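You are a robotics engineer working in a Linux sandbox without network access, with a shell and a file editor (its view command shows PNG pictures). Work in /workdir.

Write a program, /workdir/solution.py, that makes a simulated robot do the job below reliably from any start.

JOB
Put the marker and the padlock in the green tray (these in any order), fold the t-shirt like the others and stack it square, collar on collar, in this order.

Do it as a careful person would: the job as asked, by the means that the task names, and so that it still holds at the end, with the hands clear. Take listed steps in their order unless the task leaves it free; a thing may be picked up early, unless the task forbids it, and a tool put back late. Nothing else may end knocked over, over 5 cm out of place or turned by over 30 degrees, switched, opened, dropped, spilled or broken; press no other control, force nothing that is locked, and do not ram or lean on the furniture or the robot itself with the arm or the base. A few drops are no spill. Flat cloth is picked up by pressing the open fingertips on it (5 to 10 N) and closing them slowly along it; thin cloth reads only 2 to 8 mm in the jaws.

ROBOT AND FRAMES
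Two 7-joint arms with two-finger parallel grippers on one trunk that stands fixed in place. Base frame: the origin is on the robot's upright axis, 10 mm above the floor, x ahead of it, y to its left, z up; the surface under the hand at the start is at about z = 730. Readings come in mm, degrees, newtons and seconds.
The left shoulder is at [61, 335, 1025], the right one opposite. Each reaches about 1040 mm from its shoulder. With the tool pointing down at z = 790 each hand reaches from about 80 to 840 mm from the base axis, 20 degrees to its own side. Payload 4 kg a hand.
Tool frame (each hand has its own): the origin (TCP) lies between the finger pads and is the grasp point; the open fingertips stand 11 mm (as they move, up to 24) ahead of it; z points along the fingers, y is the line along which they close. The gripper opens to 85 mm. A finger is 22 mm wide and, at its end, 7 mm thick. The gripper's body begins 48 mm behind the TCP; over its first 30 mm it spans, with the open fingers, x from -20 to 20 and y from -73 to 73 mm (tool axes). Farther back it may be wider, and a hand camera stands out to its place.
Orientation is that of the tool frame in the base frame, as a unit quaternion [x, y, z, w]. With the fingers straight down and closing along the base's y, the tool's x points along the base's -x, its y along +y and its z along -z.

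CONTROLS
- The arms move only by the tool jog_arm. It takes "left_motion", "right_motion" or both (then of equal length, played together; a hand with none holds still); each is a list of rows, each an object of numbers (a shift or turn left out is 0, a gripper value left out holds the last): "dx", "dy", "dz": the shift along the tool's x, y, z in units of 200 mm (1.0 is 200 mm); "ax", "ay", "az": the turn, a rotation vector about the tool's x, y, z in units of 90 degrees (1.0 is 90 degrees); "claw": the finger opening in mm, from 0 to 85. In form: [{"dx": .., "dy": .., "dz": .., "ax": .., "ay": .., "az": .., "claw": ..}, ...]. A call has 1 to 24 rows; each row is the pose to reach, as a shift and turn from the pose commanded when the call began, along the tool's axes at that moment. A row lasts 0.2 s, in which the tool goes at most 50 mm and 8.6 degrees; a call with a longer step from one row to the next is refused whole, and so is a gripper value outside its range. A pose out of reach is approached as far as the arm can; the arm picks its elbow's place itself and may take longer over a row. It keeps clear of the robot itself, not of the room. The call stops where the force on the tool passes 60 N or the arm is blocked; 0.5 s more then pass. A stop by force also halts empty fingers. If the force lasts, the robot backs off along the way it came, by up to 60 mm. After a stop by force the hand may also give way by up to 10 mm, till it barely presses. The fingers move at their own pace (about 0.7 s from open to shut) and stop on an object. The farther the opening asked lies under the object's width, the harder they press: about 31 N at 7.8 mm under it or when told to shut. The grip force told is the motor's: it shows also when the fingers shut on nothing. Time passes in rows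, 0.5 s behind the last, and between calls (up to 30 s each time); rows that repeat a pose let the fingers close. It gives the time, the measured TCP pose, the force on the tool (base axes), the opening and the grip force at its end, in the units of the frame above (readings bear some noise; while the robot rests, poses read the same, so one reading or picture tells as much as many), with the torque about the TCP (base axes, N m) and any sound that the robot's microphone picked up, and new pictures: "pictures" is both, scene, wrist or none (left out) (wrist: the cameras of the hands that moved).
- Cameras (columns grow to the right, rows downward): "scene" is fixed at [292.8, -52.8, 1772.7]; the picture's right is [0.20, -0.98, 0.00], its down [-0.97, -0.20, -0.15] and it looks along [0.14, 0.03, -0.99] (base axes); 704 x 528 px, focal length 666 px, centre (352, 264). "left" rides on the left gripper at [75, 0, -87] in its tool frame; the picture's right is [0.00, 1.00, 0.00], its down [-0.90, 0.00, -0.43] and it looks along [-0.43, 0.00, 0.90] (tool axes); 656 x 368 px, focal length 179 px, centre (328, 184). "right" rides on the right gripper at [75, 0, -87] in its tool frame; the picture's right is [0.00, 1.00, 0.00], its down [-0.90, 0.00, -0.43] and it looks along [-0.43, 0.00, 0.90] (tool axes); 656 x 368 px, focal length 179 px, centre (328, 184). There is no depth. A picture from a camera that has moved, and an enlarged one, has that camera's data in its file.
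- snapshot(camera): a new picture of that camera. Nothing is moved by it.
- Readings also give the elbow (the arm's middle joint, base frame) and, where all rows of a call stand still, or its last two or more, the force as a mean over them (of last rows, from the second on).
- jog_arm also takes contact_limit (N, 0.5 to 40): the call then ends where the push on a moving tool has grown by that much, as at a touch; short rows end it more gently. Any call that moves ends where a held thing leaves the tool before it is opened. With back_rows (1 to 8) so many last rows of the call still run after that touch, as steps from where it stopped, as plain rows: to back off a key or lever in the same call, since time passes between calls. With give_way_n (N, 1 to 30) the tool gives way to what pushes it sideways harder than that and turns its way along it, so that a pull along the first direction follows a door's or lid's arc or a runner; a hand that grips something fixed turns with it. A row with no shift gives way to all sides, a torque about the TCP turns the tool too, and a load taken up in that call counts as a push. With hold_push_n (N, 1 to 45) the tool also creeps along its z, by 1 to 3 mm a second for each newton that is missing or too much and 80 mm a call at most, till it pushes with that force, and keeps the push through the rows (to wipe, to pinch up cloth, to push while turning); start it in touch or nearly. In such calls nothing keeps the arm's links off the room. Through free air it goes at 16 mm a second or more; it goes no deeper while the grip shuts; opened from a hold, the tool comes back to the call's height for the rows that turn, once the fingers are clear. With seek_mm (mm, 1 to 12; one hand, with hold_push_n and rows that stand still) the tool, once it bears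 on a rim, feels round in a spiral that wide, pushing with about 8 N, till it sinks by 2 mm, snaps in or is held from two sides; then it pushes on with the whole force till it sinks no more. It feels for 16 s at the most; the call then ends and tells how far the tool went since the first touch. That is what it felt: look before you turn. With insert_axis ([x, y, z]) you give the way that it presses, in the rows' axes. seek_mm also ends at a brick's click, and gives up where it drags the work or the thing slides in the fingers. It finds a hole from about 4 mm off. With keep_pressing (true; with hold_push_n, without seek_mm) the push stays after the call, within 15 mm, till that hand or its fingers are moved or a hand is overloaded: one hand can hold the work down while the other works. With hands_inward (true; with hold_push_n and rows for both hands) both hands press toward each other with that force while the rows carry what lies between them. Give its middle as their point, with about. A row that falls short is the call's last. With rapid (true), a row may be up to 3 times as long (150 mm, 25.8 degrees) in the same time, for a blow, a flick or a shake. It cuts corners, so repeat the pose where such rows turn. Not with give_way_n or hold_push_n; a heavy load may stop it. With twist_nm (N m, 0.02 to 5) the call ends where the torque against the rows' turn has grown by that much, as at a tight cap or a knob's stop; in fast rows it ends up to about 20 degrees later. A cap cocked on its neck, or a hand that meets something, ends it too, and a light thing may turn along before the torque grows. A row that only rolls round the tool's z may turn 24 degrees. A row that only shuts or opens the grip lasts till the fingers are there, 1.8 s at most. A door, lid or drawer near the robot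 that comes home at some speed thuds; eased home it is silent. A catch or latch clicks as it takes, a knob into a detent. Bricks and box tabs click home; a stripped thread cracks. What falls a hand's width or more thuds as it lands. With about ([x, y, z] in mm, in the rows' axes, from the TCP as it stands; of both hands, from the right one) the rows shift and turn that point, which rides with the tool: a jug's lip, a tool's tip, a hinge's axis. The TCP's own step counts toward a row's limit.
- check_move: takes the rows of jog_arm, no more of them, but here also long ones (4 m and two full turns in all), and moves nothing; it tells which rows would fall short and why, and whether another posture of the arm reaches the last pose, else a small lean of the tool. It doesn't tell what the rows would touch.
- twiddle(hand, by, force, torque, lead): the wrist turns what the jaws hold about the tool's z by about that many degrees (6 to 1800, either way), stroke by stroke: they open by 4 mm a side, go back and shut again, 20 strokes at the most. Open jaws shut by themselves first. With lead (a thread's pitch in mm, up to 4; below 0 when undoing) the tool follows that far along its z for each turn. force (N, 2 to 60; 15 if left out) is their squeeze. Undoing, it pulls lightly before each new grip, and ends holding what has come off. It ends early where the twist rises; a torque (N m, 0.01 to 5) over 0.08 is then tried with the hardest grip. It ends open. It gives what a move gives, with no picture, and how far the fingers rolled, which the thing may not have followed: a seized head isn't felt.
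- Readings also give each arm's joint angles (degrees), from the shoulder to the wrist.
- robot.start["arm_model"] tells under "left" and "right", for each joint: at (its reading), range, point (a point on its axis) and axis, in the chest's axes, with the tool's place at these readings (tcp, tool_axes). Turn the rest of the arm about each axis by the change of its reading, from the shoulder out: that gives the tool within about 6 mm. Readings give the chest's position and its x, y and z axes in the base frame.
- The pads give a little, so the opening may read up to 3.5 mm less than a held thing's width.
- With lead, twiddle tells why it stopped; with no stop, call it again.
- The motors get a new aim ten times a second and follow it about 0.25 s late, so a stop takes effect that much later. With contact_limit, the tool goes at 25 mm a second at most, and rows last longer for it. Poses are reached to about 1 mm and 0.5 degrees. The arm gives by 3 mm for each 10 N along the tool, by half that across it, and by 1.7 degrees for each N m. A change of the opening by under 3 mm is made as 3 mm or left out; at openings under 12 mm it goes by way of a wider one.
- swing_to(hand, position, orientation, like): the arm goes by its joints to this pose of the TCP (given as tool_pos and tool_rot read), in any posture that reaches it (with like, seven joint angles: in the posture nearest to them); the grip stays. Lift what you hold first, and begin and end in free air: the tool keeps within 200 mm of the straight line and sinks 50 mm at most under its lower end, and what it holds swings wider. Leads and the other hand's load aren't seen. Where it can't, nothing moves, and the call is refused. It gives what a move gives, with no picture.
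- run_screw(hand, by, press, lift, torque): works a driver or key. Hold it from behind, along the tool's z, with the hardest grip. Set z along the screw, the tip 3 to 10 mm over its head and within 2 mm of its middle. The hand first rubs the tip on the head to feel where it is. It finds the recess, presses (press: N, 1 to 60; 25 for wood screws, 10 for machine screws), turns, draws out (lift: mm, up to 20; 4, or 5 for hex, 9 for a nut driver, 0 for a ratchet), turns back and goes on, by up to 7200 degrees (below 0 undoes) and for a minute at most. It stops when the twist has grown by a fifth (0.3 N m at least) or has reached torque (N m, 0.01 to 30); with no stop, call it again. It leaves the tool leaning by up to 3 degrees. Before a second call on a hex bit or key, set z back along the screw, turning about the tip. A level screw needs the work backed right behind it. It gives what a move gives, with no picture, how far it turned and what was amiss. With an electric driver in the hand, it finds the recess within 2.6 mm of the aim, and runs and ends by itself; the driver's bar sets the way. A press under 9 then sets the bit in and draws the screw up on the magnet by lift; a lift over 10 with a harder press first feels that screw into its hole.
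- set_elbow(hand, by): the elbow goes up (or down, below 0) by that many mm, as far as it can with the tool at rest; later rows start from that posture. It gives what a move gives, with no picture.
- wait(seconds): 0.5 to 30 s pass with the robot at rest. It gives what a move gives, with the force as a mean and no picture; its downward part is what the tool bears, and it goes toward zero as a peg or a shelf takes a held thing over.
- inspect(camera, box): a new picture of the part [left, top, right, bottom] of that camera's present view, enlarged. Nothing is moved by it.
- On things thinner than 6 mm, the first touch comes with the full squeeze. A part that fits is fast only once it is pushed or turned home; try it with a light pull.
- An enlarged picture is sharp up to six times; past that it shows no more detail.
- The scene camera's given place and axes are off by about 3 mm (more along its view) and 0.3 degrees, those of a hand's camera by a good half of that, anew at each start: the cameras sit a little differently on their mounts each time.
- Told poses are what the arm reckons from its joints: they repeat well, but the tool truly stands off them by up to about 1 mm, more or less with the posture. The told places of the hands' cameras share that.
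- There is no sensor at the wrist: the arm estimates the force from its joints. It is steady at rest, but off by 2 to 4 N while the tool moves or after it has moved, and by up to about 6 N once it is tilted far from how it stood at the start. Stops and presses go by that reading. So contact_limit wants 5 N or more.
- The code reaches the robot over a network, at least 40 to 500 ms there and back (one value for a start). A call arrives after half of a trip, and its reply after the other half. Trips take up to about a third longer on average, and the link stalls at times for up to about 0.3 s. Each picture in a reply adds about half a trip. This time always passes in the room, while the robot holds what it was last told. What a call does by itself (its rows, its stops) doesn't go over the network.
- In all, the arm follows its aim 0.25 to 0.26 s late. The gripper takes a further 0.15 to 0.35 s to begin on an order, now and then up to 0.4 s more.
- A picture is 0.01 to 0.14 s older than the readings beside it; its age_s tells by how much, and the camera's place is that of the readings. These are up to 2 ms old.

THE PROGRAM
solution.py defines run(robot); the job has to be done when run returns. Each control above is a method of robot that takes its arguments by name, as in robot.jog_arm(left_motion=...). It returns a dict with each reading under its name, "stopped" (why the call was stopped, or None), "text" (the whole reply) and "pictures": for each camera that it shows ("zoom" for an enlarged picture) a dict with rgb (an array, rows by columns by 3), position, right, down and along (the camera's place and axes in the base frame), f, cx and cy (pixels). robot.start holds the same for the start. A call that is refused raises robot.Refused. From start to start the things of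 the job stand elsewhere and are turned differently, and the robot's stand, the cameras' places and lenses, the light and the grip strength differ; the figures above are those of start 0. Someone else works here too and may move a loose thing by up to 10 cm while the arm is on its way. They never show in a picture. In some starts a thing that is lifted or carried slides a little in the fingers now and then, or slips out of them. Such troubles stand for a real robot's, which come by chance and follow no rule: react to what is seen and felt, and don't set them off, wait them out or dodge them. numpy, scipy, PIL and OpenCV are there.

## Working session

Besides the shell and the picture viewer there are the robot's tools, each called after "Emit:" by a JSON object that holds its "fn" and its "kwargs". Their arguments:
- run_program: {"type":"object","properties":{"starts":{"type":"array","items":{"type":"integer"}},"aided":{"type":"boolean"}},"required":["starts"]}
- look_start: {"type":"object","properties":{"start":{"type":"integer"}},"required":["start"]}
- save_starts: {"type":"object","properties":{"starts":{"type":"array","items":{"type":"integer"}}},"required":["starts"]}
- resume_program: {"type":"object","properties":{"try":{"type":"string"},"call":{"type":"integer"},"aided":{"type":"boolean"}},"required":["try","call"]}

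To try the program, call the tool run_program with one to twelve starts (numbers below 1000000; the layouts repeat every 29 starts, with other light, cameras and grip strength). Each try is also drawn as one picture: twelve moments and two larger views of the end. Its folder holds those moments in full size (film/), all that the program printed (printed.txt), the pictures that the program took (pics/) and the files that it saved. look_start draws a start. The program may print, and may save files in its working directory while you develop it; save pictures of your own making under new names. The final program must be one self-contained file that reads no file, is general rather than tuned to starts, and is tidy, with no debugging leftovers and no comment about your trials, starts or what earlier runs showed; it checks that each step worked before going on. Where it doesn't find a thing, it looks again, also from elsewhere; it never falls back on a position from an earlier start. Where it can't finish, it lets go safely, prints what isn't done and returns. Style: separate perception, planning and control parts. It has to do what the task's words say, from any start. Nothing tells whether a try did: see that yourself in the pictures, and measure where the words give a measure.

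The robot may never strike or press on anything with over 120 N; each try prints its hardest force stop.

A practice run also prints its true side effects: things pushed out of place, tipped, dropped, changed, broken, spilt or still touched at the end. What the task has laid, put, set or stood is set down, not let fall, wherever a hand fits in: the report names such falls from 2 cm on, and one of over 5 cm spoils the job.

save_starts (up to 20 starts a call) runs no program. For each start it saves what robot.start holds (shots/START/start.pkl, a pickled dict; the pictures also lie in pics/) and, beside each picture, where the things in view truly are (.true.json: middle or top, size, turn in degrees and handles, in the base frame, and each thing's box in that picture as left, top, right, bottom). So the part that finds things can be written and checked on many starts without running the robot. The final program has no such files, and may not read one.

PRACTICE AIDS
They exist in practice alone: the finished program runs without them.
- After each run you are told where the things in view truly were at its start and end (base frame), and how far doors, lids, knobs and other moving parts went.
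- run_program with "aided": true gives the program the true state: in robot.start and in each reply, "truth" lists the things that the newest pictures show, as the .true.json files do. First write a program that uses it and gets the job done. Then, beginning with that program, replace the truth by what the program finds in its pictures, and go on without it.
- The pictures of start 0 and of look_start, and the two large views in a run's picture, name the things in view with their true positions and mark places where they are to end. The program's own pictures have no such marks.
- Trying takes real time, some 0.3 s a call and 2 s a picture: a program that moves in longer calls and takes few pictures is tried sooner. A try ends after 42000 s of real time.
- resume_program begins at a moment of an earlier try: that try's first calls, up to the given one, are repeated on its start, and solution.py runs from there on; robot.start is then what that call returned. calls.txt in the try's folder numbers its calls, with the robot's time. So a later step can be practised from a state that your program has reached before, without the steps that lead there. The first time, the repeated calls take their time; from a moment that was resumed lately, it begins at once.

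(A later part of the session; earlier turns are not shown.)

Emit:
{"fn": "run_program", "kwargs": {"starts": [2,21,3,20,18,7,25,10,12,9,1,24], "aided": true}}

```text
start 2: the program ran to its end; ended at 158 s after 84 calls; force stops 0; side effects: wj pile was pushed out of place; picture: runs/014_start2/film.png
truly, at the start (base frame, mm): marker middle [364.0, -14.0, 743.0], turned 15.0 degrees; finds top [543.0, 91.0, 738.0], turned -84.0 degrees; padlock middle [404.0, 234.0, 742.0], turned 116.0 degrees; blue t-shirt middle [717.0, -283.0, 736.0], its own corners (two of the hem, then the upper outer ends) [[377.0, -568.0, 736.0], [326.0, -73.0, 736.0], [861.0, 96.0, 735.0], [935.0, -625.0, 735.0]], the middle of its top edge [1028.0, -251.0, 735.0], 100% lying open; green tray middle [543.0, 91.0, 749.0], turned -84.0 degrees
truly, at the end (base frame, mm): marker middle [518.0, 94.0, 747.0], turned -84.0 degrees; finds top [543.0, 91.0, 738.0], turned -84.0 degrees; padlock middle [560.0, 53.0, 746.0], turned 6.0 degrees; blue t-shirt middle [706.0, -182.0, 740.0], its own corners (two of the hem, then the upper outer ends) [[344.0, -126.0, 736.0], [338.0, -209.0, 735.0], [890.0, -153.0, 739.0], [878.0, -290.0, 735.0]], the middle of its top edge [1014.0, -206.0, 735.0], 52% lying open; folded blue t-shirt middle [552.0, -538.0, 763.0], turned -85.0 degrees; folded blue t-shirt middle [569.0, -548.0, 743.0], turned -87.0 degrees; green tray middle [543.0, 91.0, 749.0], turned -84.0 degrees
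{'INSET': (60, 60), 'SIDE_SWEEP': (25, 50)}
Trying again: a move was stopped (stopped in row 3 (left hand): the held thing left the tool; the commanded pose is now the measured one).
pinch [3.5, 3.5] [14. 14.]
want 136 crease 135 134
pinch [3.8, 4.5] [15. 20.]
flap edge -90 -90
strip 695 x 265 hem -8 -275 shoulder -18 -282
Not done: a move was stopped (stopped in row 4 (right hand): the held thing left the tool; the commanded pose is now the measured one).

start 21: the program ran to its end; ended at 201 s after 90 calls; force stops 0; side effects: none; picture: runs/014_start21/film.png
truly, at the start (base frame, mm): marker middle [278.0, 177.0, 741.0], turned 10.0 degrees; finds top [469.0, 234.0, 736.0], turned -91.0 degrees; padlock middle [280.0, 377.0, 740.0], turned 170.0 degrees; blue t-shirt middle [595.0, -159.0, 734.0], its own corners (two of the hem, then the upper outer ends) [[221.0, -399.0, 733.0], [233.0, 99.0, 733.0], [785.0, 199.0, 733.0], [768.0, -525.0, 733.0]], the middle of its top edge [908.0, -166.0, 733.0], 100% lying open; green tray middle [469.0, 234.0, 747.0], turned -91.0 degrees
truly, at the end (base frame, mm): marker middle [447.0, 244.0, 745.0], turned -92.0 degrees; finds top [469.0, 234.0, 736.0], turned -91.0 degrees; padlock middle [483.0, 191.0, 744.0], turned 178.0 degrees; blue t-shirt middle [371.0, -586.0, 785.0], its own corners (two of the hem, then the upper outer ends) [[502.0, -537.0, 773.0], [514.0, -613.0, 781.0], [465.0, -582.0, 794.0], [455.0, -583.0, 783.0]], the middle of its top edge [545.0, -581.0, 772.0], 27% lying open; green tray middle [469.0, 234.0, 747.0], turned -91.0 degrees; folded blue t-shirt middle [400.0, -583.0, 741.0], turned -93.0 degrees; folded blue t-shirt middle [383.0, -588.0, 761.0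], turned -90.0 degrees
{'INSET': (60, 60)}
pinch [4.0, 3.6] [13. 11.]
want 136 crease 140 127
pinch [3.6, 3.6] [14. 11.]
flap edge -96 -93
strip 689 x 268 hem -1 -274 shoulder -38 -302
pinch [7.9, 6.5] [11. 10.]
stacked [1. 1. 8.] 1.4 358 275

start 3: the program ran to its end; ended at 190 s after 93 calls; force stops 0; side effects: wj pile was pushed out of place; wj tee is still touched; picture: runs/014_start3/film.png
truly, at the start (base frame, mm): marker middle [382.0, 4.0, 751.0], turned 7.0 degrees; finds top [581.0, 47.0, 745.0], turned -97.0 degrees; padlock middle [512.0, 231.0, 749.0], turned 52.0 degrees; blue t-shirt middle [668.0, -356.0, 743.0], its own corners (two of the hem, then the upper outer ends) [[273.0, -559.0, 743.0], [333.0, -65.0, 743.0], [892.0, -19.0, 743.0], [805.0, -738.0, 742.0]], the middle of its top edge [978.0, -394.0, 743.0], 100% lying open; green tray middle [581.0, 47.0, 756.0], turned -97.0 degrees
truly, at the end (base frame, mm): marker middle [557.0, 56.0, 755.0], turned -98.0 degrees; finds top [581.0, 47.0, 745.0], turned -97.0 degrees; padlock middle [589.0, 7.0, 753.0], turned -7.0 degrees; blue t-shirt middle [655.0, -617.0, 928.0], its own corners (two of the hem, then the upper outer ends) [[658.0, -555.0, 743.0], [646.0, -659.0, 811.0], [658.0, -629.0, 895.0], [688.0, -506.0, 742.0]], the middle of its top edge [713.0, -677.0, 811.0], 9% lying open; folded blue t-shirt middle [437.0, -554.0, 771.0], turned -95.0 degrees
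{'INSET': (60, 80), 'SIDE_SWEEP': (25, 50)}
Trying again: a move was stopped (stopped in row 4 (left hand): the held thing left the tool; the commanded pose is now the measured one).
pinch [5.2, 3.6] [14. 16.]
want 136 crease 139 136
pinch [3.1, 4.0] [16. 16.]
flap edge -106 -104
strip 697 x 262 hem -10 -271 shoulder -29 -293
pinch [9.2, 8.8] [12. 10.]
Not done: a move was stopped (stopped in row 18 (left hand): the held thing left the tool; the commanded pose is now the measured one).

start 20: the program ran to its end; ended at 195 s after 90 calls; force stops 0; side effects: none; picture: runs/014_start20/film.png
truly, at the start (base frame, mm): marker middle [336.0, 228.0, 740.0], turned -22.0 degrees; finds top [488.0, 278.0, 735.0], turned -92.0 degrees; padlock middle [347.0, 387.0, 739.0], turned -110.0 degrees; blue t-shirt middle [607.0, -117.0, 733.0], its own corners (two of the hem, then the upper outer ends) [[230.0, -351.0, 732.0], [250.0, 146.0, 732.0], [804.0, 237.0, 732.0], [774.0, -487.0, 732.0]], the middle of its top edge [920.0, -130.0, 732.0], 100% lying open; green tray middle [488.0, 278.0, 746.0], turned -92.0 degrees
truly, at the end (base frame, mm): marker middle [465.0, 285.0, 744.0], turned -93.0 degrees; finds top [488.0, 278.0, 735.0], turned -92.0 degrees; padlock middle [500.0, 237.0, 743.0], turned 178.0 degrees; blue t-shirt middle [379.0, -547.0, 784.0], its own corners (two of the hem, then the upper outer ends) [[517.0, -520.0, 774.0], [531.0, -616.0, 780.0], [478.0, -543.0, 791.0], [442.0, -583.0, 782.0]], the middle of its top edge [551.0, -531.0, 772.0], 27% lying open; green tray middle [488.0, 278.0, 746.0], turned -92.0 degrees; folded blue t-shirt middle [404.0, -544.0, 740.0], turned -93.0 degrees; folded blue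 t-shirt middle [386.0, -549.0, 760.0], turned -91.0 degrees
{'INSET': (60, 80)}
pinch [5.1, 4.7] [12.  9.]
want 136 crease 140 137
pinch [3.5, 3.5] [15. 12.]
flap edge -98 -98
strip 694 x 260 hem -22 -282 shoulder -35 -296
pinch [8.6, 6.2] [13. 13.]
stacked [4. 3. 8.] 1.2 363 273

start 18: the program ran to its end; ended at 202 s after 100 calls; force stops 0; side effects: none; picture: runs/014_start18/film.png
truly, at the start (base frame, mm): marker middle [376.0, 141.0, 745.0], turned -8.0 degrees; finds top [575.0, 166.0, 739.0], turned -95.0 degrees; padlock middle [433.0, 232.0, 743.0], turned 7.0 degrees; blue t-shirt middle [673.0, -235.0, 737.0], its own corners (two of the hem, then the upper outer ends) [[285.0, -448.0, 737.0], [331.0, 47.0, 737.0], [888.0, 109.0, 737.0], [821.0, -612.0, 736.0]], the middle of its top edge [985.0, -264.0, 737.0], 100% lying open; green tray middle [575.0, 166.0, 750.0], turned -95.0 degrees
truly, at the end (base frame, mm): marker middle [549.0, 173.0, 749.0], turned -95.0 degrees; finds top [575.0, 166.0, 739.0], turned -95.0 degrees; padlock middle [583.0, 125.0, 747.0], turned -5.0 degrees; blue t-shirt middle [421.0, -675.0, 792.0], its own corners (two of the hem, then the upper outer ends) [[519.0, -659.0, 781.0], [583.0, -752.0, 781.0], [516.0, -658.0, 808.0], [471.0, -678.0, 797.0]], the middle of its top edge [595.0, -664.0, 785.0], 25% lying open; folded blue t-shirt middle [432.0, -668.0, 764.0], turned -92.0 degrees; folded blue t-shirt middle [447.0, -666.0, 744.0], turned -94.0 degrees; green tray middle [575.0, 166.0, 750.0], turned -95.0 degrees
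{'INSET': (78, 78), 'SIDE_SWEEP': (25, 50)}
pinch [3.6, 3.2] [12. 17.]
want 136 crease 140 130
pinch [3.6, 2.4] [14. 20.]
flap edge -94 -92
strip 693 x 265 hem -6 -275 shoulder -17 -279
pinch [7.2, 6.4] [11. 11.]
stacked [ 4. -1.  8.] 0.9 355 267

start 7: the program ran to its end; ended at 150 s after 67 calls; force stops 0; side effects: none; picture: runs/014_start7/film.png
truly, at the start (base frame, mm): marker middle [364.0, 250.0, 750.0], turned 7.0 degrees; finds top [531.0, 302.0, 745.0], turned -86.0 degrees; padlock middle [400.0, 337.0, 749.0], turned 138.0 degrees; blue t-shirt middle [691.0, -78.0, 743.0], its own corners (two of the hem, then the upper outer ends) [[341.0, -350.0, 743.0], [308.0, 146.0, 743.0], [849.0, 295.0, 742.0], [897.0, -427.0, 742.0]], the middle of its top edge [1004.0, -57.0, 742.0], 100% lying open; green tray middle [531.0, 302.0, 756.0], turned -86.0 degrees
truly, at the end (base frame, mm): marker middle [506.0, 307.0, 754.0], turned -86.0 degrees; finds top [531.0, 302.0, 745.0], turned -86.0 degrees; padlock middle [549.0, 262.0, 753.0], turned -176.0 degrees; blue t-shirt middle [685.0, -136.0, 747.0], its own corners (two of the hem, then the upper outer ends) [[327.0, -75.0, 742.0], [321.0, -161.0, 742.0], [865.0, -81.0, 753.0], [857.0, -238.0, 742.0]], the middle of its top edge [991.0, -167.0, 742.0], 52% lying open; folded blue t-shirt middle [517.0, -520.0, 770.0], turned -87.0 degrees; folded blue t-shirt middle [534.0, -516.0, 750.0], turned -89.0 degrees
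{'INSET': (78, 78)}
pinch [4.4, 3.7] [15. 15.]
want 136 crease 134 130
pinch [3.2, 3.2] [16. 20.]
flap edge -96 -94
Not done: the left hand fell 175 mm short of its aim.

start 25: the program ran to its end; ended at 202 s after 100 calls; force stops 0; side effects: none; picture: runs/014_start25/film.png
truly, at the start (base frame, mm): marker middle [520.0, 277.0, 757.0], turned 140.0 degrees; finds top [624.0, 110.0, 752.0], turned -95.0 degrees; padlock middle [477.0, 64.0, 756.0], turned -129.0 degrees; blue t-shirt middle [722.0, -291.0, 750.0], its own corners (two of the hem, then the upper outer ends) [[333.0, -504.0, 749.0], [380.0, -9.0, 749.0], [937.0, 52.0, 749.0], [869.0, -669.0, 749.0]], the middle of its top edge [1034.0, -321.0, 749.0], 100% lying open; green tray middle [624.0, 110.0, 763.0], turned -95.0 degrees
truly, at the end (base frame, mm): marker middle [601.0, 118.0, 761.0], turned 85.0 degrees; finds top [624.0, 110.0, 752.0], turned -95.0 degrees; padlock middle [634.0, 68.0, 760.0], turned 174.0 degrees; blue t-shirt middle [477.0, -705.0, 802.0], its own corners (two of the hem, then the upper outer ends) [[610.0, -671.0, 793.0], [633.0, -804.0, 799.0], [573.0, -709.0, 816.0], [557.0, -713.0, 797.0]], the middle of its top edge [652.0, -697.0, 788.0], 28% lying open; folded blue t-shirt middle [484.0, -704.0, 777.0], turned -92.0 degrees; folded blue t-shirt middle [499.0, -703.0, 757.0], turned -94.0 degrees; green tray middle [624.0, 110.0, 763.0], turned -95.0 degrees
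{'INSET': (45, 45), 'TWIST': 35, 'SIDE_SWEEP': (25, 50)}
pinch [4.0, 4.0] [10. 16.]
want 136 crease 138 137
pinch [4.0, 2.8] [11. 21.]
flap edge -86 -86
strip 693 x 263 hem -6 -273 shoulder -15 -276
pinch [9.6, 9.2] [8. 6.]
stacked [5. 2. 8.] 1.4 358 278

start 10: the program ran to its end; ended at 158 s after 67 calls; force stops 0; side effects: none; picture: runs/014_start10/film.png
truly, at the start (base frame, mm): marker middle [359.0, 257.0, 742.0], turned 29.0 degrees; finds top [536.0, 299.0, 736.0], turned -89.0 degrees; padlock middle [346.0, 422.0, 740.0], turned -177.0 degrees; blue t-shirt middle [680.0, -88.0, 734.0], its own corners (two of the hem, then the upper outer ends) [[319.0, -345.0, 734.0], [308.0, 152.0, 734.0], [854.0, 278.0, 734.0], [871.0, -446.0, 734.0]], the middle of its top edge [993.0, -81.0, 734.0], 100% lying open; green tray middle [536.0, 299.0, 747.0], turned -89.0 degrees
truly, at the end (base frame, mm): marker middle [512.0, 304.0, 746.0], turned -89.0 degrees; finds top [537.0, 299.0, 736.0], turned -89.0 degrees; padlock middle [553.0, 255.0, 744.0], turned -178.0 degrees; blue t-shirt middle [668.0, -135.0, 738.0], its own corners (two of the hem, then the upper outer ends) [[308.0, -95.0, 734.0], [300.0, -157.0, 734.0], [855.0, -77.0, 746.0], [840.0, -245.0, 733.0]], the middle of its top edge [975.0, -162.0, 734.0], 51% lying open
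{'INSET': (45, 45), 'TWIST': 35}
pinch [3.6, 4.0] [12. 17.]
want 135 crease 139 133
pinch [3.6, 3.1] [14. 21.]
flap edge -103 -99
Not done: the left hand fell 41 mm short of its aim.

start 12: the program ran to its end; ended at 91 s after 55 calls; force stops 0; side effects: padlock was let fall 4 cm into its place; picture: runs/014_start12/film.png
truly, at the start (base frame, mm): marker middle [387.0, 86.0, 741.0], turned -10.0 degrees; finds top [530.0, 196.0, 736.0], turned -86.0 degrees; padlock middle [394.0, 204.0, 740.0], turned 47.0 degrees; blue t-shirt middle [692.0, -183.0, 734.0], its own corners (two of the hem, then the upper outer ends) [[342.0, -457.0, 734.0], [308.0, 40.0, 734.0], [849.0, 190.0, 733.0], [898.0, -532.0, 733.0]], the middle of its top edge [1004.0, -162.0, 734.0], 100% lying open; green tray middle [530.0, 196.0, 747.0], turned -86.0 degrees
truly, at the end (base frame, mm): marker middle [387.0, 86.0, 741.0], turned -10.0 degrees; finds top [533.0, 196.0, 736.0], turned -86.0 degrees; padlock middle [431.0, 182.0, 740.0], turned 38.0 degrees; blue t-shirt middle [692.0, -183.0, 734.0], its own corners (two of the hem, then the upper outer ends) [[342.0, -457.0, 734.0], [308.0, 40.0, 734.0], [849.0, 190.0, 733.0], [898.0, -532.0, 733.0]], the middle of its top edge [1004.0, -162.0, 734.0], 100% lying open; folded blue t-shirt middle [520.0, -630.0, 761.0], turned -85.0 degrees; folded blue t-shirt middle [537.0, -624.0, 741.0], turned -87.0 degrees; green tray middle [533.0, 196.0, 747.0], turned -86.0 degrees
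{'INSET': (60, 60), 'TWIST': 35, 'SIDE_SWEEP': (25, 50)}
Trying again: a move was stopped (stopped in row 4 (left hand): the held thing left the tool; the commanded pose is now the measured one).
Trying again: the fingers did not come down beside the padlock.
Trying again: the fingers did not come down beside the padlock.
Trying again: the fingers did not come down beside the padlock.
Trying again: the fingers did not come down beside the padlock.
Not done: the padlock is not in the tray.

start 9: the program ran to its end; ended at 224 s after 102 calls; force stops 0; side effects: none; picture: runs/014_start9/film.png
truly, at the start (base frame, mm): marker middle [336.0, 145.0, 747.0], turned -19.0 degrees; finds top [475.0, 200.0, 741.0], turned -91.0 degrees; padlock middle [356.0, 383.0, 745.0], turned 61.0 degrees; blue t-shirt middle [602.0, -193.0, 740.0], its own corners (two of the hem, then the upper outer ends) [[229.0, -434.0, 739.0], [240.0, 64.0, 739.0], [792.0, 165.0, 739.0], [776.0, -559.0, 739.0]], the middle of its top edge [915.0, -200.0, 739.0], 100% lying open; green tray middle [475.0, 200.0, 752.0], turned -91.0 degrees
truly, at the end (base frame, mm): marker middle [450.0, 205.0, 751.0], turned -91.0 degrees; finds top [475.0, 200.0, 741.0], turned -91.0 degrees; padlock middle [489.0, 159.0, 749.0], turned -1.0 degrees; blue t-shirt middle [386.0, -643.0, 793.0], its own corners (two of the hem, then the upper outer ends) [[486.0, -599.0, 781.0], [524.0, -673.0, 787.0], [477.0, -621.0, 806.0], [470.0, -650.0, 793.0]], the middle of its top edge [560.0, -643.0, 778.0], 27% lying open; green tray middle [475.0, 200.0, 752.0], turned -91.0 degrees; folded blue t-shirt middle [413.0, -638.0, 747.0], turned -91.0 degrees; folded blue t-shirt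 middle [397.0, -643.0, 767.0], turned -89.0 degrees
{'INSET': (60, 60), 'TWIST': 35}
pinch [4.0, 4.0] [17. 14.]
want 137 crease 140 129
pinch [3.6, 3.6] [19. 18.]
flap edge -100 -95
strip 696 x 262 hem -11 -278 shoulder -44 -302
pinch [6.8, 7.2] [17. 14.]
stacked [5. 3. 8.] 1.3 362 276

start 1: the program ran to its end; ended at 195 s after 100 calls; force stops 0; side effects: none; picture: runs/014_start1/film.png
truly, at the start (base frame, mm): marker middle [473.0, 297.0, 743.0], turned -158.0 degrees; finds top [528.0, 100.0, 737.0], turned -93.0 degrees; padlock middle [325.0, 147.0, 741.0], turned -35.0 degrees; blue t-shirt middle [643.0, -297.0, 736.0], its own corners (two of the hem, then the upper outer ends) [[264.0, -526.0, 735.0], [289.0, -30.0, 735.0], [843.0, 56.0, 735.0], [807.0, -667.0, 735.0]], the middle of its top edge [956.0, -312.0, 735.0], 100% lying open; green tray middle [528.0, 100.0, 748.0], turned -93.0 degrees
truly, at the end (base frame, mm): marker middle [506.0, 106.0, 747.0], turned 87.0 degrees; finds top [528.0, 100.0, 737.0], turned -93.0 degrees; padlock middle [542.0, 59.0, 745.0], turned -3.0 degrees; blue t-shirt middle [399.0, -717.0, 791.0], its own corners (two of the hem, then the upper outer ends) [[483.0, -700.0, 775.0], [530.0, -707.0, 784.0], [479.0, -684.0, 820.0], [467.0, -731.0, 790.0]], the middle of its top edge [569.0, -732.0, 774.0], 24% lying open; folded blue t-shirt middle [413.0, -714.0, 763.0], turned -92.0 degrees; folded blue t-shirt middle [430.0, -716.0, 742.0], turned -94.0 degrees; green tray middle [528.0, 100.0, 748.0], turned -93.0 degrees
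{'INSET': (75, 75), 'TWIST': 35, 'SIDE_SWEEP': (25, 50)}
pinch [4.9, 3.5] [11.  9.]
want 136 crease 140 134
pinch [3.5, 2.9] [12. 14.]
flap edge -92 -91
strip 691 x 266 hem -5 -277 shoulder -25 -284
pinch [7.5, 6.4] [7. 9.]
stacked [-0. -0.  8.] -0.6 355 268

start 24: the program ran to its end; ended at 170 s after 90 calls; force stops 0; side effects: none; picture: runs/014_start24/film.png
truly, at the start (base frame, mm): marker middle [443.0, 327.0, 740.0], turned -138.0 degrees; finds top [562.0, 257.0, 734.0], turned -95.0 degrees; padlock middle [343.0, 341.0, 738.0], turned -38.0 degrees; blue t-shirt middle [661.0, -143.0, 733.0], its own corners (two of the hem, then the upper outer ends) [[273.0, -358.0, 732.0], [318.0, 138.0, 732.0], [875.0, 201.0, 732.0], [810.0, -520.0, 732.0]], the middle of its top edge [973.0, -172.0, 732.0], 100% lying open; green tray middle [562.0, 257.0, 745.0], turned -95.0 degrees
truly, at the end (base frame, mm): marker middle [543.0, 272.0, 744.0], turned -95.0 degrees; finds top [562.0, 257.0, 734.0], turned -95.0 degrees; padlock middle [576.0, 216.0, 742.0], turned -6.0 degrees; blue t-shirt middle [410.0, -536.0, 790.0], its own corners (two of the hem, then the upper outer ends) [[557.0, -512.0, 775.0], [528.0, -557.0, 786.0], [469.0, -494.0, 814.0], [485.0, -575.0, 788.0]], the middle of its top edge [600.0, -555.0, 786.0], 24% lying open; green tray middle [562.0, 257.0, 745.0], turned -95.0 degrees; folded blue t-shirt middle [439.0, -554.0, 740.0], turned -97.0 degrees; folded blue t-shirt middle [421.0, -557.0, 760.0], turned -94.0 degrees
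{'INSET': (75, 75), 'TWIST': 35}
pinch [3.8, 3.5] [15. 18.]
want 136 crease 145 135
pinch [2.6, 3.2] [15. 21.]
flap edge -101 -99
strip 687 x 264 hem 4 -265 shoulder -31 -291
pinch [8.0, 6.1] [14. 10.]
stacked [3. 2. 8.] 0.0 363 272
```

```bash
cd /workdir && ls && ls dev dev/src && wc -l dev/src/* && cat dev/build.py dev/ed.py dev/fin.py dev/mont.py
```

```text
dev
log.txt
out
pics
runs
shots
solution.py
start0
dev:
L.py
build.py
cl.py
common.py
dry.py
e1.py
e2.py
e3.py
e4.py
e5.py
e6.py
e7.py
ed.py
fin.py
kin.py
lib0.py
mont.py
ov.py
per.py
sheet.py
sheet2.py
src
t1.py
t2.py
t3.py
t4.py

dev/src:
00_head.py
05_debug.py
10_geometry.py
20_perception.py
30_planning.py
40_control.py
50_job.py
   26 dev/src/00_head.py
   26 dev/src/05_debug.py
   40 dev/src/10_geometry.py
  237 dev/src/20_perception.py
  225 dev/src/30_planning.py
  114 dev/src/40_control.py
  220 dev/src/50_job.py
  888 total
import sys,glob;sys.path[:0]=['dev']
from common import load
src=''.join(open(f).read() for f in sorted(glob.glob('dev/src/*.py')))
var=eval(sys.argv[1]) if len(sys.argv)>1 else {}
if var:
    tab={}
    for ks,v in var.items():
        for k in ks:tab.setdefault(tuple(load(k)[0]['left_tool_pos']),{}).update(v)
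    src+=f'''
_run=run
def run(robot):
    V={tab!r}
    v=V[min(V,key=lambda k:np.linalg.norm(np.subtract(k,robot.start["left_tool_pos"])))];say(v);globals().update(v)
    _run(robot)
'''
open('solution.py','w').write(src)
def edit(name,*pairs):
    p='/workdir/dev/src/'+name;s=open(p).read()
    for x in pairs:
        if len(x)==2:
            assert s.count(x[0])==1,(s.count(x[0]),x[0]);s=s.replace(*x)
        else:
            a=s.index(x[0]);b=s.index(x[1],a) if x[1] else len(s);s=s[:a]+x[2]+s[b:]
    open(p,'w').write(s)
import sys,glob,re;sys.path.insert(0,'dev')
from common import *
ims=[]
for run in sorted(sum([glob.glob(f'runs/{a}*') for a in sys.argv[1:]],[])):
    try:B=pickle.load(open(run+'/boxes.pkl','rb'))
    except: continue
    o,y,L,W=B[2];y=np.radians(y);u=np.array([np.cos(y),np.sin(y)]);v=np.array([-u[1],u[0]])
    f=sorted(glob.glob(run+'/pics/*right.png'))[-1]
    im=ortho(loadpic(f),o[2]+8,o,u,v,(-230,230),(-195,195),1,False)
    cv2.rectangle(im,(195-138,230-177),(195+138,230+177),(255,0,0),1);cv2.putText(im,run[5:],(4,14),0,.5,(255,0,0),1);ims.append(im)
n=4
while len(ims)%n and len(ims)>n:ims.append(ims[0]*0)
cv2.imwrite('out/o.png',np.vstack([np.hstack(ims[i:i+n]) for i in range(0,len(ims),n)])[...,::-1])
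import sys,glob,cv2,numpy as np,os
# mont.py run cols pattern...
run=glob.glob(f'/workdir/runs/{sys.argv[1]}*')[0];cols=int(sys.argv[2])
fs=[]
for p in sys.argv[3:] or ['*']:
    fs+=sorted(glob.glob(f'{run}/pics/{p}.png')) if '/' not in p else sorted(glob.glob(f'{run}/{p}.png'))
if len(sys.argv)==3: fs=[f for f in fs if '000_' not in f]
ims=[]
W=min(704,int(os.environ.get("W",1500))//cols)
for f in fs:
    im=cv2.imread(f)
    if f.endswith(('left.png','right.png')):im=im[::-1,::-1]
    im=cv2.resize(im,(W,int(im.shape[0]*W/im.shape[1])),interpolation=cv2.INTER_AREA)
    cv2.putText(im,os.path.basename(f)[:-4],(4,18),0,.6,(0,0,255),2);ims.append(im)
rows=[]
for k in range(0,len(ims),cols):
    r=ims[k:k+cols];H=max(i.shape[0] for i in r)
    r=[np.pad(i,((0,H-i.shape[0]),(0,0),(0,0))) for i in r]+[np.zeros((H,W,3),'u1')]*(cols-len(r))
    rows.append(np.hstack(r))
cv2.imwrite('/workdir/out/m.png',np.vstack(rows))
```

```bash
cd /workdir && cat dev/src/00_head.py dev/src/05_debug.py dev/src/10_geometry.py dev/src/20_perception.py
```

```text
"""Put the marker and the padlock in the tray, then fold the t-shirt and stack it on its pile.

The shirt lies face down, the pile lies face up, and all collars point away from the robot.
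So the shirt is folded in three two-handed moves:
  1. its left side is folded in;
  2. it is lifted by that crease and turned over onto its right side, which leaves a
     face-up strip with both sides tucked under;
  3. the strip is lifted by its middle, so that it hangs doubled, and is laid on the pile.

Parts: geometry, perception (pictures to places), planning (places to poses), control
(poses to robot calls) and the job itself. Units are mm, degrees and newtons.
"""
from collections import namedtuple

import cv2
import numpy as np
from scipy.spatial.transform import Rotation

HANDS = ("left", "right")
UP = np.array([0.0, 0.0, 1.0])


class Trouble(Exception):
    """A step did not work; the message tells what was seen or felt."""


import time, pickle, sys
np.set_printoptions(precision=0, suppress=True, linewidth=200)
T0 = time.time(); LOG = open("log.txt", "w"); NC = [0]
def log(*a):
    print(*a, file=LOG, flush=True)
def say(*a):
    print(*a); log(*a)
def trace(s, control, arguments, reply):
    NC[0] += 1; r = s.readings
    f = sys._getframe(2); names = []
    while f and f.f_code.co_name != "run": names.append(f.f_code.co_name); f = f.f_back
    n = len(arguments.get("left_motion", arguments.get("right_motion", [])))
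    log(NC[0], "<".join(x for x in names if x != "play")[:40], n or "", "t=%.1f" % r["time"], "wall %.0f" % (time.time() - T0), reply.get("stopped") or "",
        *([] if control == "snapshot" else [f"{h[0]}{s.pose(h).tip} F{np.array(r[h+'_contact_force'])} w{s.opening(h)} q{np.array(r[h+'_joint angles'])}" for h in HANDS if h + "_motion" in arguments or arguments.get("hand") == h]))
    for l in reply["text"].split("\n"):
        if l and not l.startswith(("time", "left", "right", "chest", "truth", "picture")): log("    !", l[:200])
def truths(s, word):
    return [t for t in s.readings.get("truth") or [] if word in t["name"]]


def report(job, frame):
    for t in job.arms.readings.get("truth") or []:
        if t["name"] == "blue t-shirt": log("   TRUE", *frame.local(t["own_corners"]), "neck", frame.local(t["neck"]), "top", t["top_z"] - frame.origin[2], {k: v for k, v in t.items() if k not in ("name", "centre", "corners", "own_corners", "neck", "top_z", "box")})
CLOTH = True


# ---------------------------------------------------------------------------------------
# Geometry
# ---------------------------------------------------------------------------------------

def unit(vector):
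    return np.asarray(vector, float) / np.linalg.norm(vector)


def bearing(vector):
    return float(np.degrees(np.arctan2(vector[1], vector[0])))


def nearest_angle(angle, wanted, period):
    """The angle that equals `angle` up to whole periods and is nearest to `wanted`."""
    return wanted + (angle - wanted + period / 2) % period - period / 2


def turn(axis, degrees):
    return Rotation.from_rotvec(unit(axis) * degrees, degrees=True)


def ease(share):
    return share * share * (3 - 2 * share)


class Frame:
    """A level frame: u runs along its yaw, v to the left of that and h up."""

    def __init__(self, origin, yaw=0.0):
        self.origin, self.yaw = np.array(origin, float), float(yaw)
        self.axes = turn(UP, yaw).as_matrix().T
        self.ahead, self.left = self.axes[:2]

    def __call__(self, u, v, h=0.0):
        return self.origin + np.stack(np.broadcast_arrays(u, v, h), -1) @ self.axes

    def local(self, points):
        return (np.asarray(points) - self.origin) @ self.axes.T


# ---------------------------------------------------------------------------------------
# Perception
# ---------------------------------------------------------------------------------------

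# The frame of a Box lies in its middle, with u along its length.
Box = namedtuple("Box", "frame length width")
# The frame of a Shirt lies in the middle of its hem, with u toward the collar.
Shirt = namedtuple("Shirt", "frame length width cuff")

WORKSPACE = ((130, 1200), (-1100, 700))
TABLE_HEIGHTS = np.arange(700.0, 781.0)
CELL = 2.0
GOOD_MATCH = 0.52
PILE_SWELL = 8.0


def raster(frame, u_range, v_range, cell=CELL):
    """Points of a level grid; rows run along u and columns along v."""
    return frame(*np.meshgrid(np.arange(*u_range, cell), np.arange(*v_range, cell), indexing="ij"))


def sample(picture, image, points):
    """Values of a wrist picture's `image` at a grid of points, and where the hand leaves them in view."""
    rays = points - np.array(picture["position"])
    depth = np.maximum(rays @ np.array(picture["along"]), 1e-3)
    col = picture["cx"] + picture["f"] * (rays @ np.array(picture["right"])) / depth
    row = picture["cy"] + picture["f"] * (rays @ np.array(picture["down"])) / depth
    across, below = (col - picture["cx"]) / picture["f"], (row - picture["cy"]) / picture["f"]
    between_fingers = (np.abs(across) < picture["opening"] / 250 - 0.04) & (below < 0.5)
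    behind_hand = (below > 0.08) & (np.abs(across) < 0.6 + 1.2 * below) & ~between_fingers
    inside = (col > 1) & (col < image.shape[1] - 1) & (row > 1) & (row < image.shape[0] - 1)
    values = cv2.remap(image.astype(np.float32), (col - 0.5).astype(np.float32),
                       (row - 0.5).astype(np.float32), cv2.INTER_LINEAR)
    return values, inside & ~behind_hand


def channels(picture):
    return cv2.split(cv2.GaussianBlur(np.asarray(picture["rgb"], np.float32), (0, 0), 0.6))


def blueness(picture):
    """How much of each pixel is blue cloth. Colour tells the inside, the sharper red channel the edge."""
    red, _, blue = channels(picture)
    inside = (blue - red - 4 > 0.06 * (blue + red)).astype(np.float32)
    window = np.ones((7, 7))
    light, dark = cv2.dilate(red, window), cv2.erode(red, window)
    edge = (light - red) / np.maximum(light - dark, 0.4 * light + 1)
    return np.maximum(inside, cv2.dilate(inside, window) * edge)


def greenness(picture):
    red, green, blue = channels(picture)
    other = np.maximum(red, blue)
    return np.clip(0.5 + 6 * ((green - other - 2) / (green + other + 10) - 0.04), 0, 1)


def outlines(pictures, colour, heights, least_area):
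    """Outlines, largest first, of what has the colour at all these heights. Near pictures count most."""
    points = raster(Frame([0, 0, heights[0]]), *WORKSPACE)
    votes = np.zeros(points.shape[:2])
    for picture in pictures:
        image = colour(picture)
        values, seen = zip(*(sample(picture, image, points + UP * (h - heights[0])) for h in heights))
        nearness = 400 / np.linalg.norm(points - np.array(picture["position"]), axis=-1)
        votes += np.all(seen, 0) * nearness ** 8 * (np.min(values, 0) - 0.5)
    mask = cv2.morphologyEx((votes > 0).astype(np.uint8), cv2.MORPH_OPEN, np.ones((3, 3)))
    contours = cv2.findContours(mask, cv2.RETR_EXTERNAL, cv2.CHAIN_APPROX_NONE)[0]
    return [points[c[:, 0, 1], c[:, 0, 0]] for c in sorted(contours, key=cv2.contourArea, reverse=True)
            if cv2.contourArea(c) * CELL ** 2 > least_area]


def stereo_height(pictures, points, heights):
    """The height at which the pictures agree best on where the cloth is blue."""
    images = [blueness(picture) for picture in pictures]

    def disagreement(height):
        level = points * [1, 1, 0] + UP * height
        values, seen = map(np.array, zip(*(sample(p, i, level) for p, i in zip(pictures, images))))
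        mean = (values * seen).sum(0) / np.maximum(seen.sum(0), 1)
        return (seen * (values - mean) ** 2).sum() / max(np.maximum(seen.sum(0) - 1, 0).sum(), 1)

    return float(min(heights, key=disagreement))


def side_lines(local, u_from, u_to):
    """Lines v(u) along the left and the right side of an outline that is given in a frame."""
    stations, left, right = [], [], []
    for u in np.arange(u_from, u_to, 8.0):
        across = local[np.abs(local[:, 0] - u) < 2 * CELL, 1]
        if len(across) > 1:
            stations.append(u)
            left.append(across.max())
            right.append(across.min())
    if len(stations) < 5:
        raise Trouble("the cloth shows no straight sides")
    stations = np.array(stations)
    first, second = np.triu_indices(len(stations), 1)
    lines = []
    for side in map(np.array, (left, right)):
        slope = np.median((side[second] - side[first]) / (stations[second] - stations[first]))
        lines.append(np.polynomial.Polynomial([np.median(side - slope * stations), slope]))
    return lines


def fit_box(outline, yaw, straight=(0.06, 0.8)):
    """The box round a garment that lies roughly along `yaw`; its sides are straight over that share of its length."""
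    frame = Frame(outline.mean(0), yaw)
    for _ in range(3):
        local = frame.local(outline)
        near, far = local[:, 0].min(), local[:, 0].max()
        left, right = side_lines(local, *(near + share * (far - near) for share in straight))
        axis = (left + right) / 2
        width = (left - right)(near + np.mean(straight) * (far - near))
        near = side_lines(local[:, 1::-1], axis(near) - 0.4 * width, axis(near) + 0.4 * width)[1](axis(near))
        middle = (near + far) / 2
        frame = Frame(frame(middle, axis(middle)), frame.yaw + bearing([1, axis(1) - axis(0)]))
    return Box(frame, far - near, width)


def find_garments(pictures, height):
    """Outlines of the spread shirt and of the pile."""
    found = outlines(pictures, blueness, [height], 50000)
    if len(found) < 2:
        raise Trouble("the t-shirt and its pile are not both in view")
    return found[:2]


def find_table_height(pictures):
    rim = find_garments(pictures, TABLE_HEIGHTS.mean())[0][::3]
    outward = rim - rim.mean(0)
    outward /= np.linalg.norm(outward, axis=1, keepdims=True)
    band = rim[:, None] + outward[:, None] * np.arange(-30, 21, CELL)[:, None]
    return stereo_height(pictures, band, TABLE_HEIGHTS) - 1.5


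def find_shirt(pictures, table):
    outline = find_garments(pictures, table + 1.5)[0]
    box = fit_box(outline, 0.0, (0.1, 0.5))
    frame = Frame(box.frame(-box.length / 2, 0, -1.5), box.frame.yaw)
    local = frame.local(outline)
    return Shirt(frame, box.length, box.width, local[local[:, 1] > local[:, 1].max() - CELL].mean(0)[:2])


def find_pile(pictures, rough, table):
    """The top of the pile, which was last seen as the box `rough`."""
    print_area = raster(rough.frame, (-0.4 * rough.length, 0.3 * rough.length), (-0.33 * rough.width, 0.33 * rough.width))
    top = stereo_height(pictures, print_area, table + np.arange(5.0, 90.0))
    box = fit_box(outline_near(pictures, top, rough.frame.origin), rough.frame.yaw)
    return box._replace(frame=Frame(box.frame(0, 0, PILE_SWELL), box.frame.yaw))


def outline_near(pictures, height, point):
    found = outlines(pictures, blueness, [height], 50000)
    if not found:
        raise Trouble("no garment is in view")
    return min(found, key=lambda outline: np.linalg.norm(outline.mean(0) - point))


def find_tray(pictures, table):
    """The tray, with u pointing to the robot's right."""
    for outline in outlines(pictures, greenness, [table + 8, table + 30], 9000):
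        centre, (length, width), yaw = cv2.minAreaRect(outline[:, :2].astype(np.float32))
        if length < width:
            length, width, yaw = width, length, yaw + 90
        if 150 < length < 260 and 100 < width < 180:
            return Box(Frame([*centre, table], nearest_angle(yaw, -90, 180)), length, width)
    raise Trouble("the green tray is not in view")


def marker_look(u, v):
    """Where a marker shows yellow, white and either of them; u points to the cap."""
    cap = (u > 18) & (u < 62) & (np.abs(v) < 11)
    barrel = (u > -62) & (u <= 18) & (np.abs(v) < 10)
    label = (u > -45) & (u < -3) & (np.abs(v) < 6)
    return cap, barrel & ~label, label


def padlock_look(u, v):
    """The same for a padlock, whose brass may glint white; u points to the shackle."""
    body = (u > -33) & (u < 1) & (np.abs(v) < 21)
    shackle = (u >= 1) & (np.abs(np.hypot(np.maximum(u - 18, 0), v) - 12.5) < 3.5)
    return np.zeros_like(body), shackle, body


def stencil(look, yaw, cell):
    """Weights on the yellow and white maps: a perfect match on a bare top sums to 1."""
    reach = cell * np.ceil(72 / cell)
    grid = raster(Frame([0, 0, 0]), (-reach, reach + cell / 2), (-reach, reach + cell / 2), cell)
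    local = Frame([0, 0, 0], yaw).local(grid)
    yellow, white, either = look(local[..., 0], local[..., 1])
    shape = yellow | white | either
    gap = cv2.distanceTransform((~shape).astype(np.uint8), cv2.DIST_L2, 3) * cell
    around = np.interp(gap, [0.5, 4, 10, 14], [0, 0.8, 0.8, 0])
    weights = np.dstack([1.0 * (yellow | either) - white - around, 1.0 * (white | either) - yellow - around])
    return cv2.GaussianBlur((weights / shape.sum()).astype(np.float32), (0, 0), 1.5 / cell)


def standing_out(values, plain, cell):
    """How far logarithmic values differ from those of the bare top around them."""
    values = np.where(plain, values - np.median(values[plain]), 0)
    levels = np.clip(128 + 250 * values, 0, 255).astype(np.uint8)
    return plain * (values - (cv2.medianBlur(levels, int(45 / cell) * 2 + 1) - 128.0) / 250)


def yellow_and_white(picture, points, cell):
    """Maps of what is yellower, and of what is whiter or brighter, than the table."""
    red, green, blue = channels(picture)
    tint, seen = sample(picture, np.log((blue + 4) / (red + 4)), points)
    coloured = (blue > 1.25 * red) | (greenness(picture) > 0.5) | (red < 60)
    plain = seen & (sample(picture, coloured, points)[0] < 0.5)
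    if not plain.any():
        return np.zeros((*plain.shape, 2), np.float32)
    tint = standing_out(tint, plain, cell)
    shine = standing_out(sample(picture, np.log(green + 4), points)[0], plain, cell)
    yellow = np.interp(tint, [-0.3, -0.08], [1, 0])
    white = np.maximum(np.interp(tint, [0.015, 0.055], [0, 1]), np.interp(shine, [0.07, 0.15], [0, 1]) - yellow)
    return np.dstack([yellow, white]).astype(np.float32)


def find_thing(pictures, look, around, radius):
    """The frame of the best match for `look` within `radius` of a point of the table, or None."""
    cell, yaw_step = (1.5, 4) if radius < 200 else (2.5, 8)
    span = (-radius - 72, radius + 72)
    points = raster(Frame(around + UP * 11), span, span, cell)
    stencils = {yaw: stencil(look, yaw, cell) for yaw in range(0, 360, yaw_step)}
    best_score, best = GOOD_MATCH, None
    for picture in pictures:
        maps = yellow_and_white(picture, points, cell)
        for yaw, weights in stencils.items():
            _, score, _, (col, row) = cv2.minMaxLoc(cv2.matchTemplate(maps, weights, cv2.TM_CCORR))
            if score > best_score:
                half = len(weights) // 2
                best_score, best = score, Frame(points[row + half, col + half] - UP * 11, yaw)
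                best.score = score  #DBG
    return best
```

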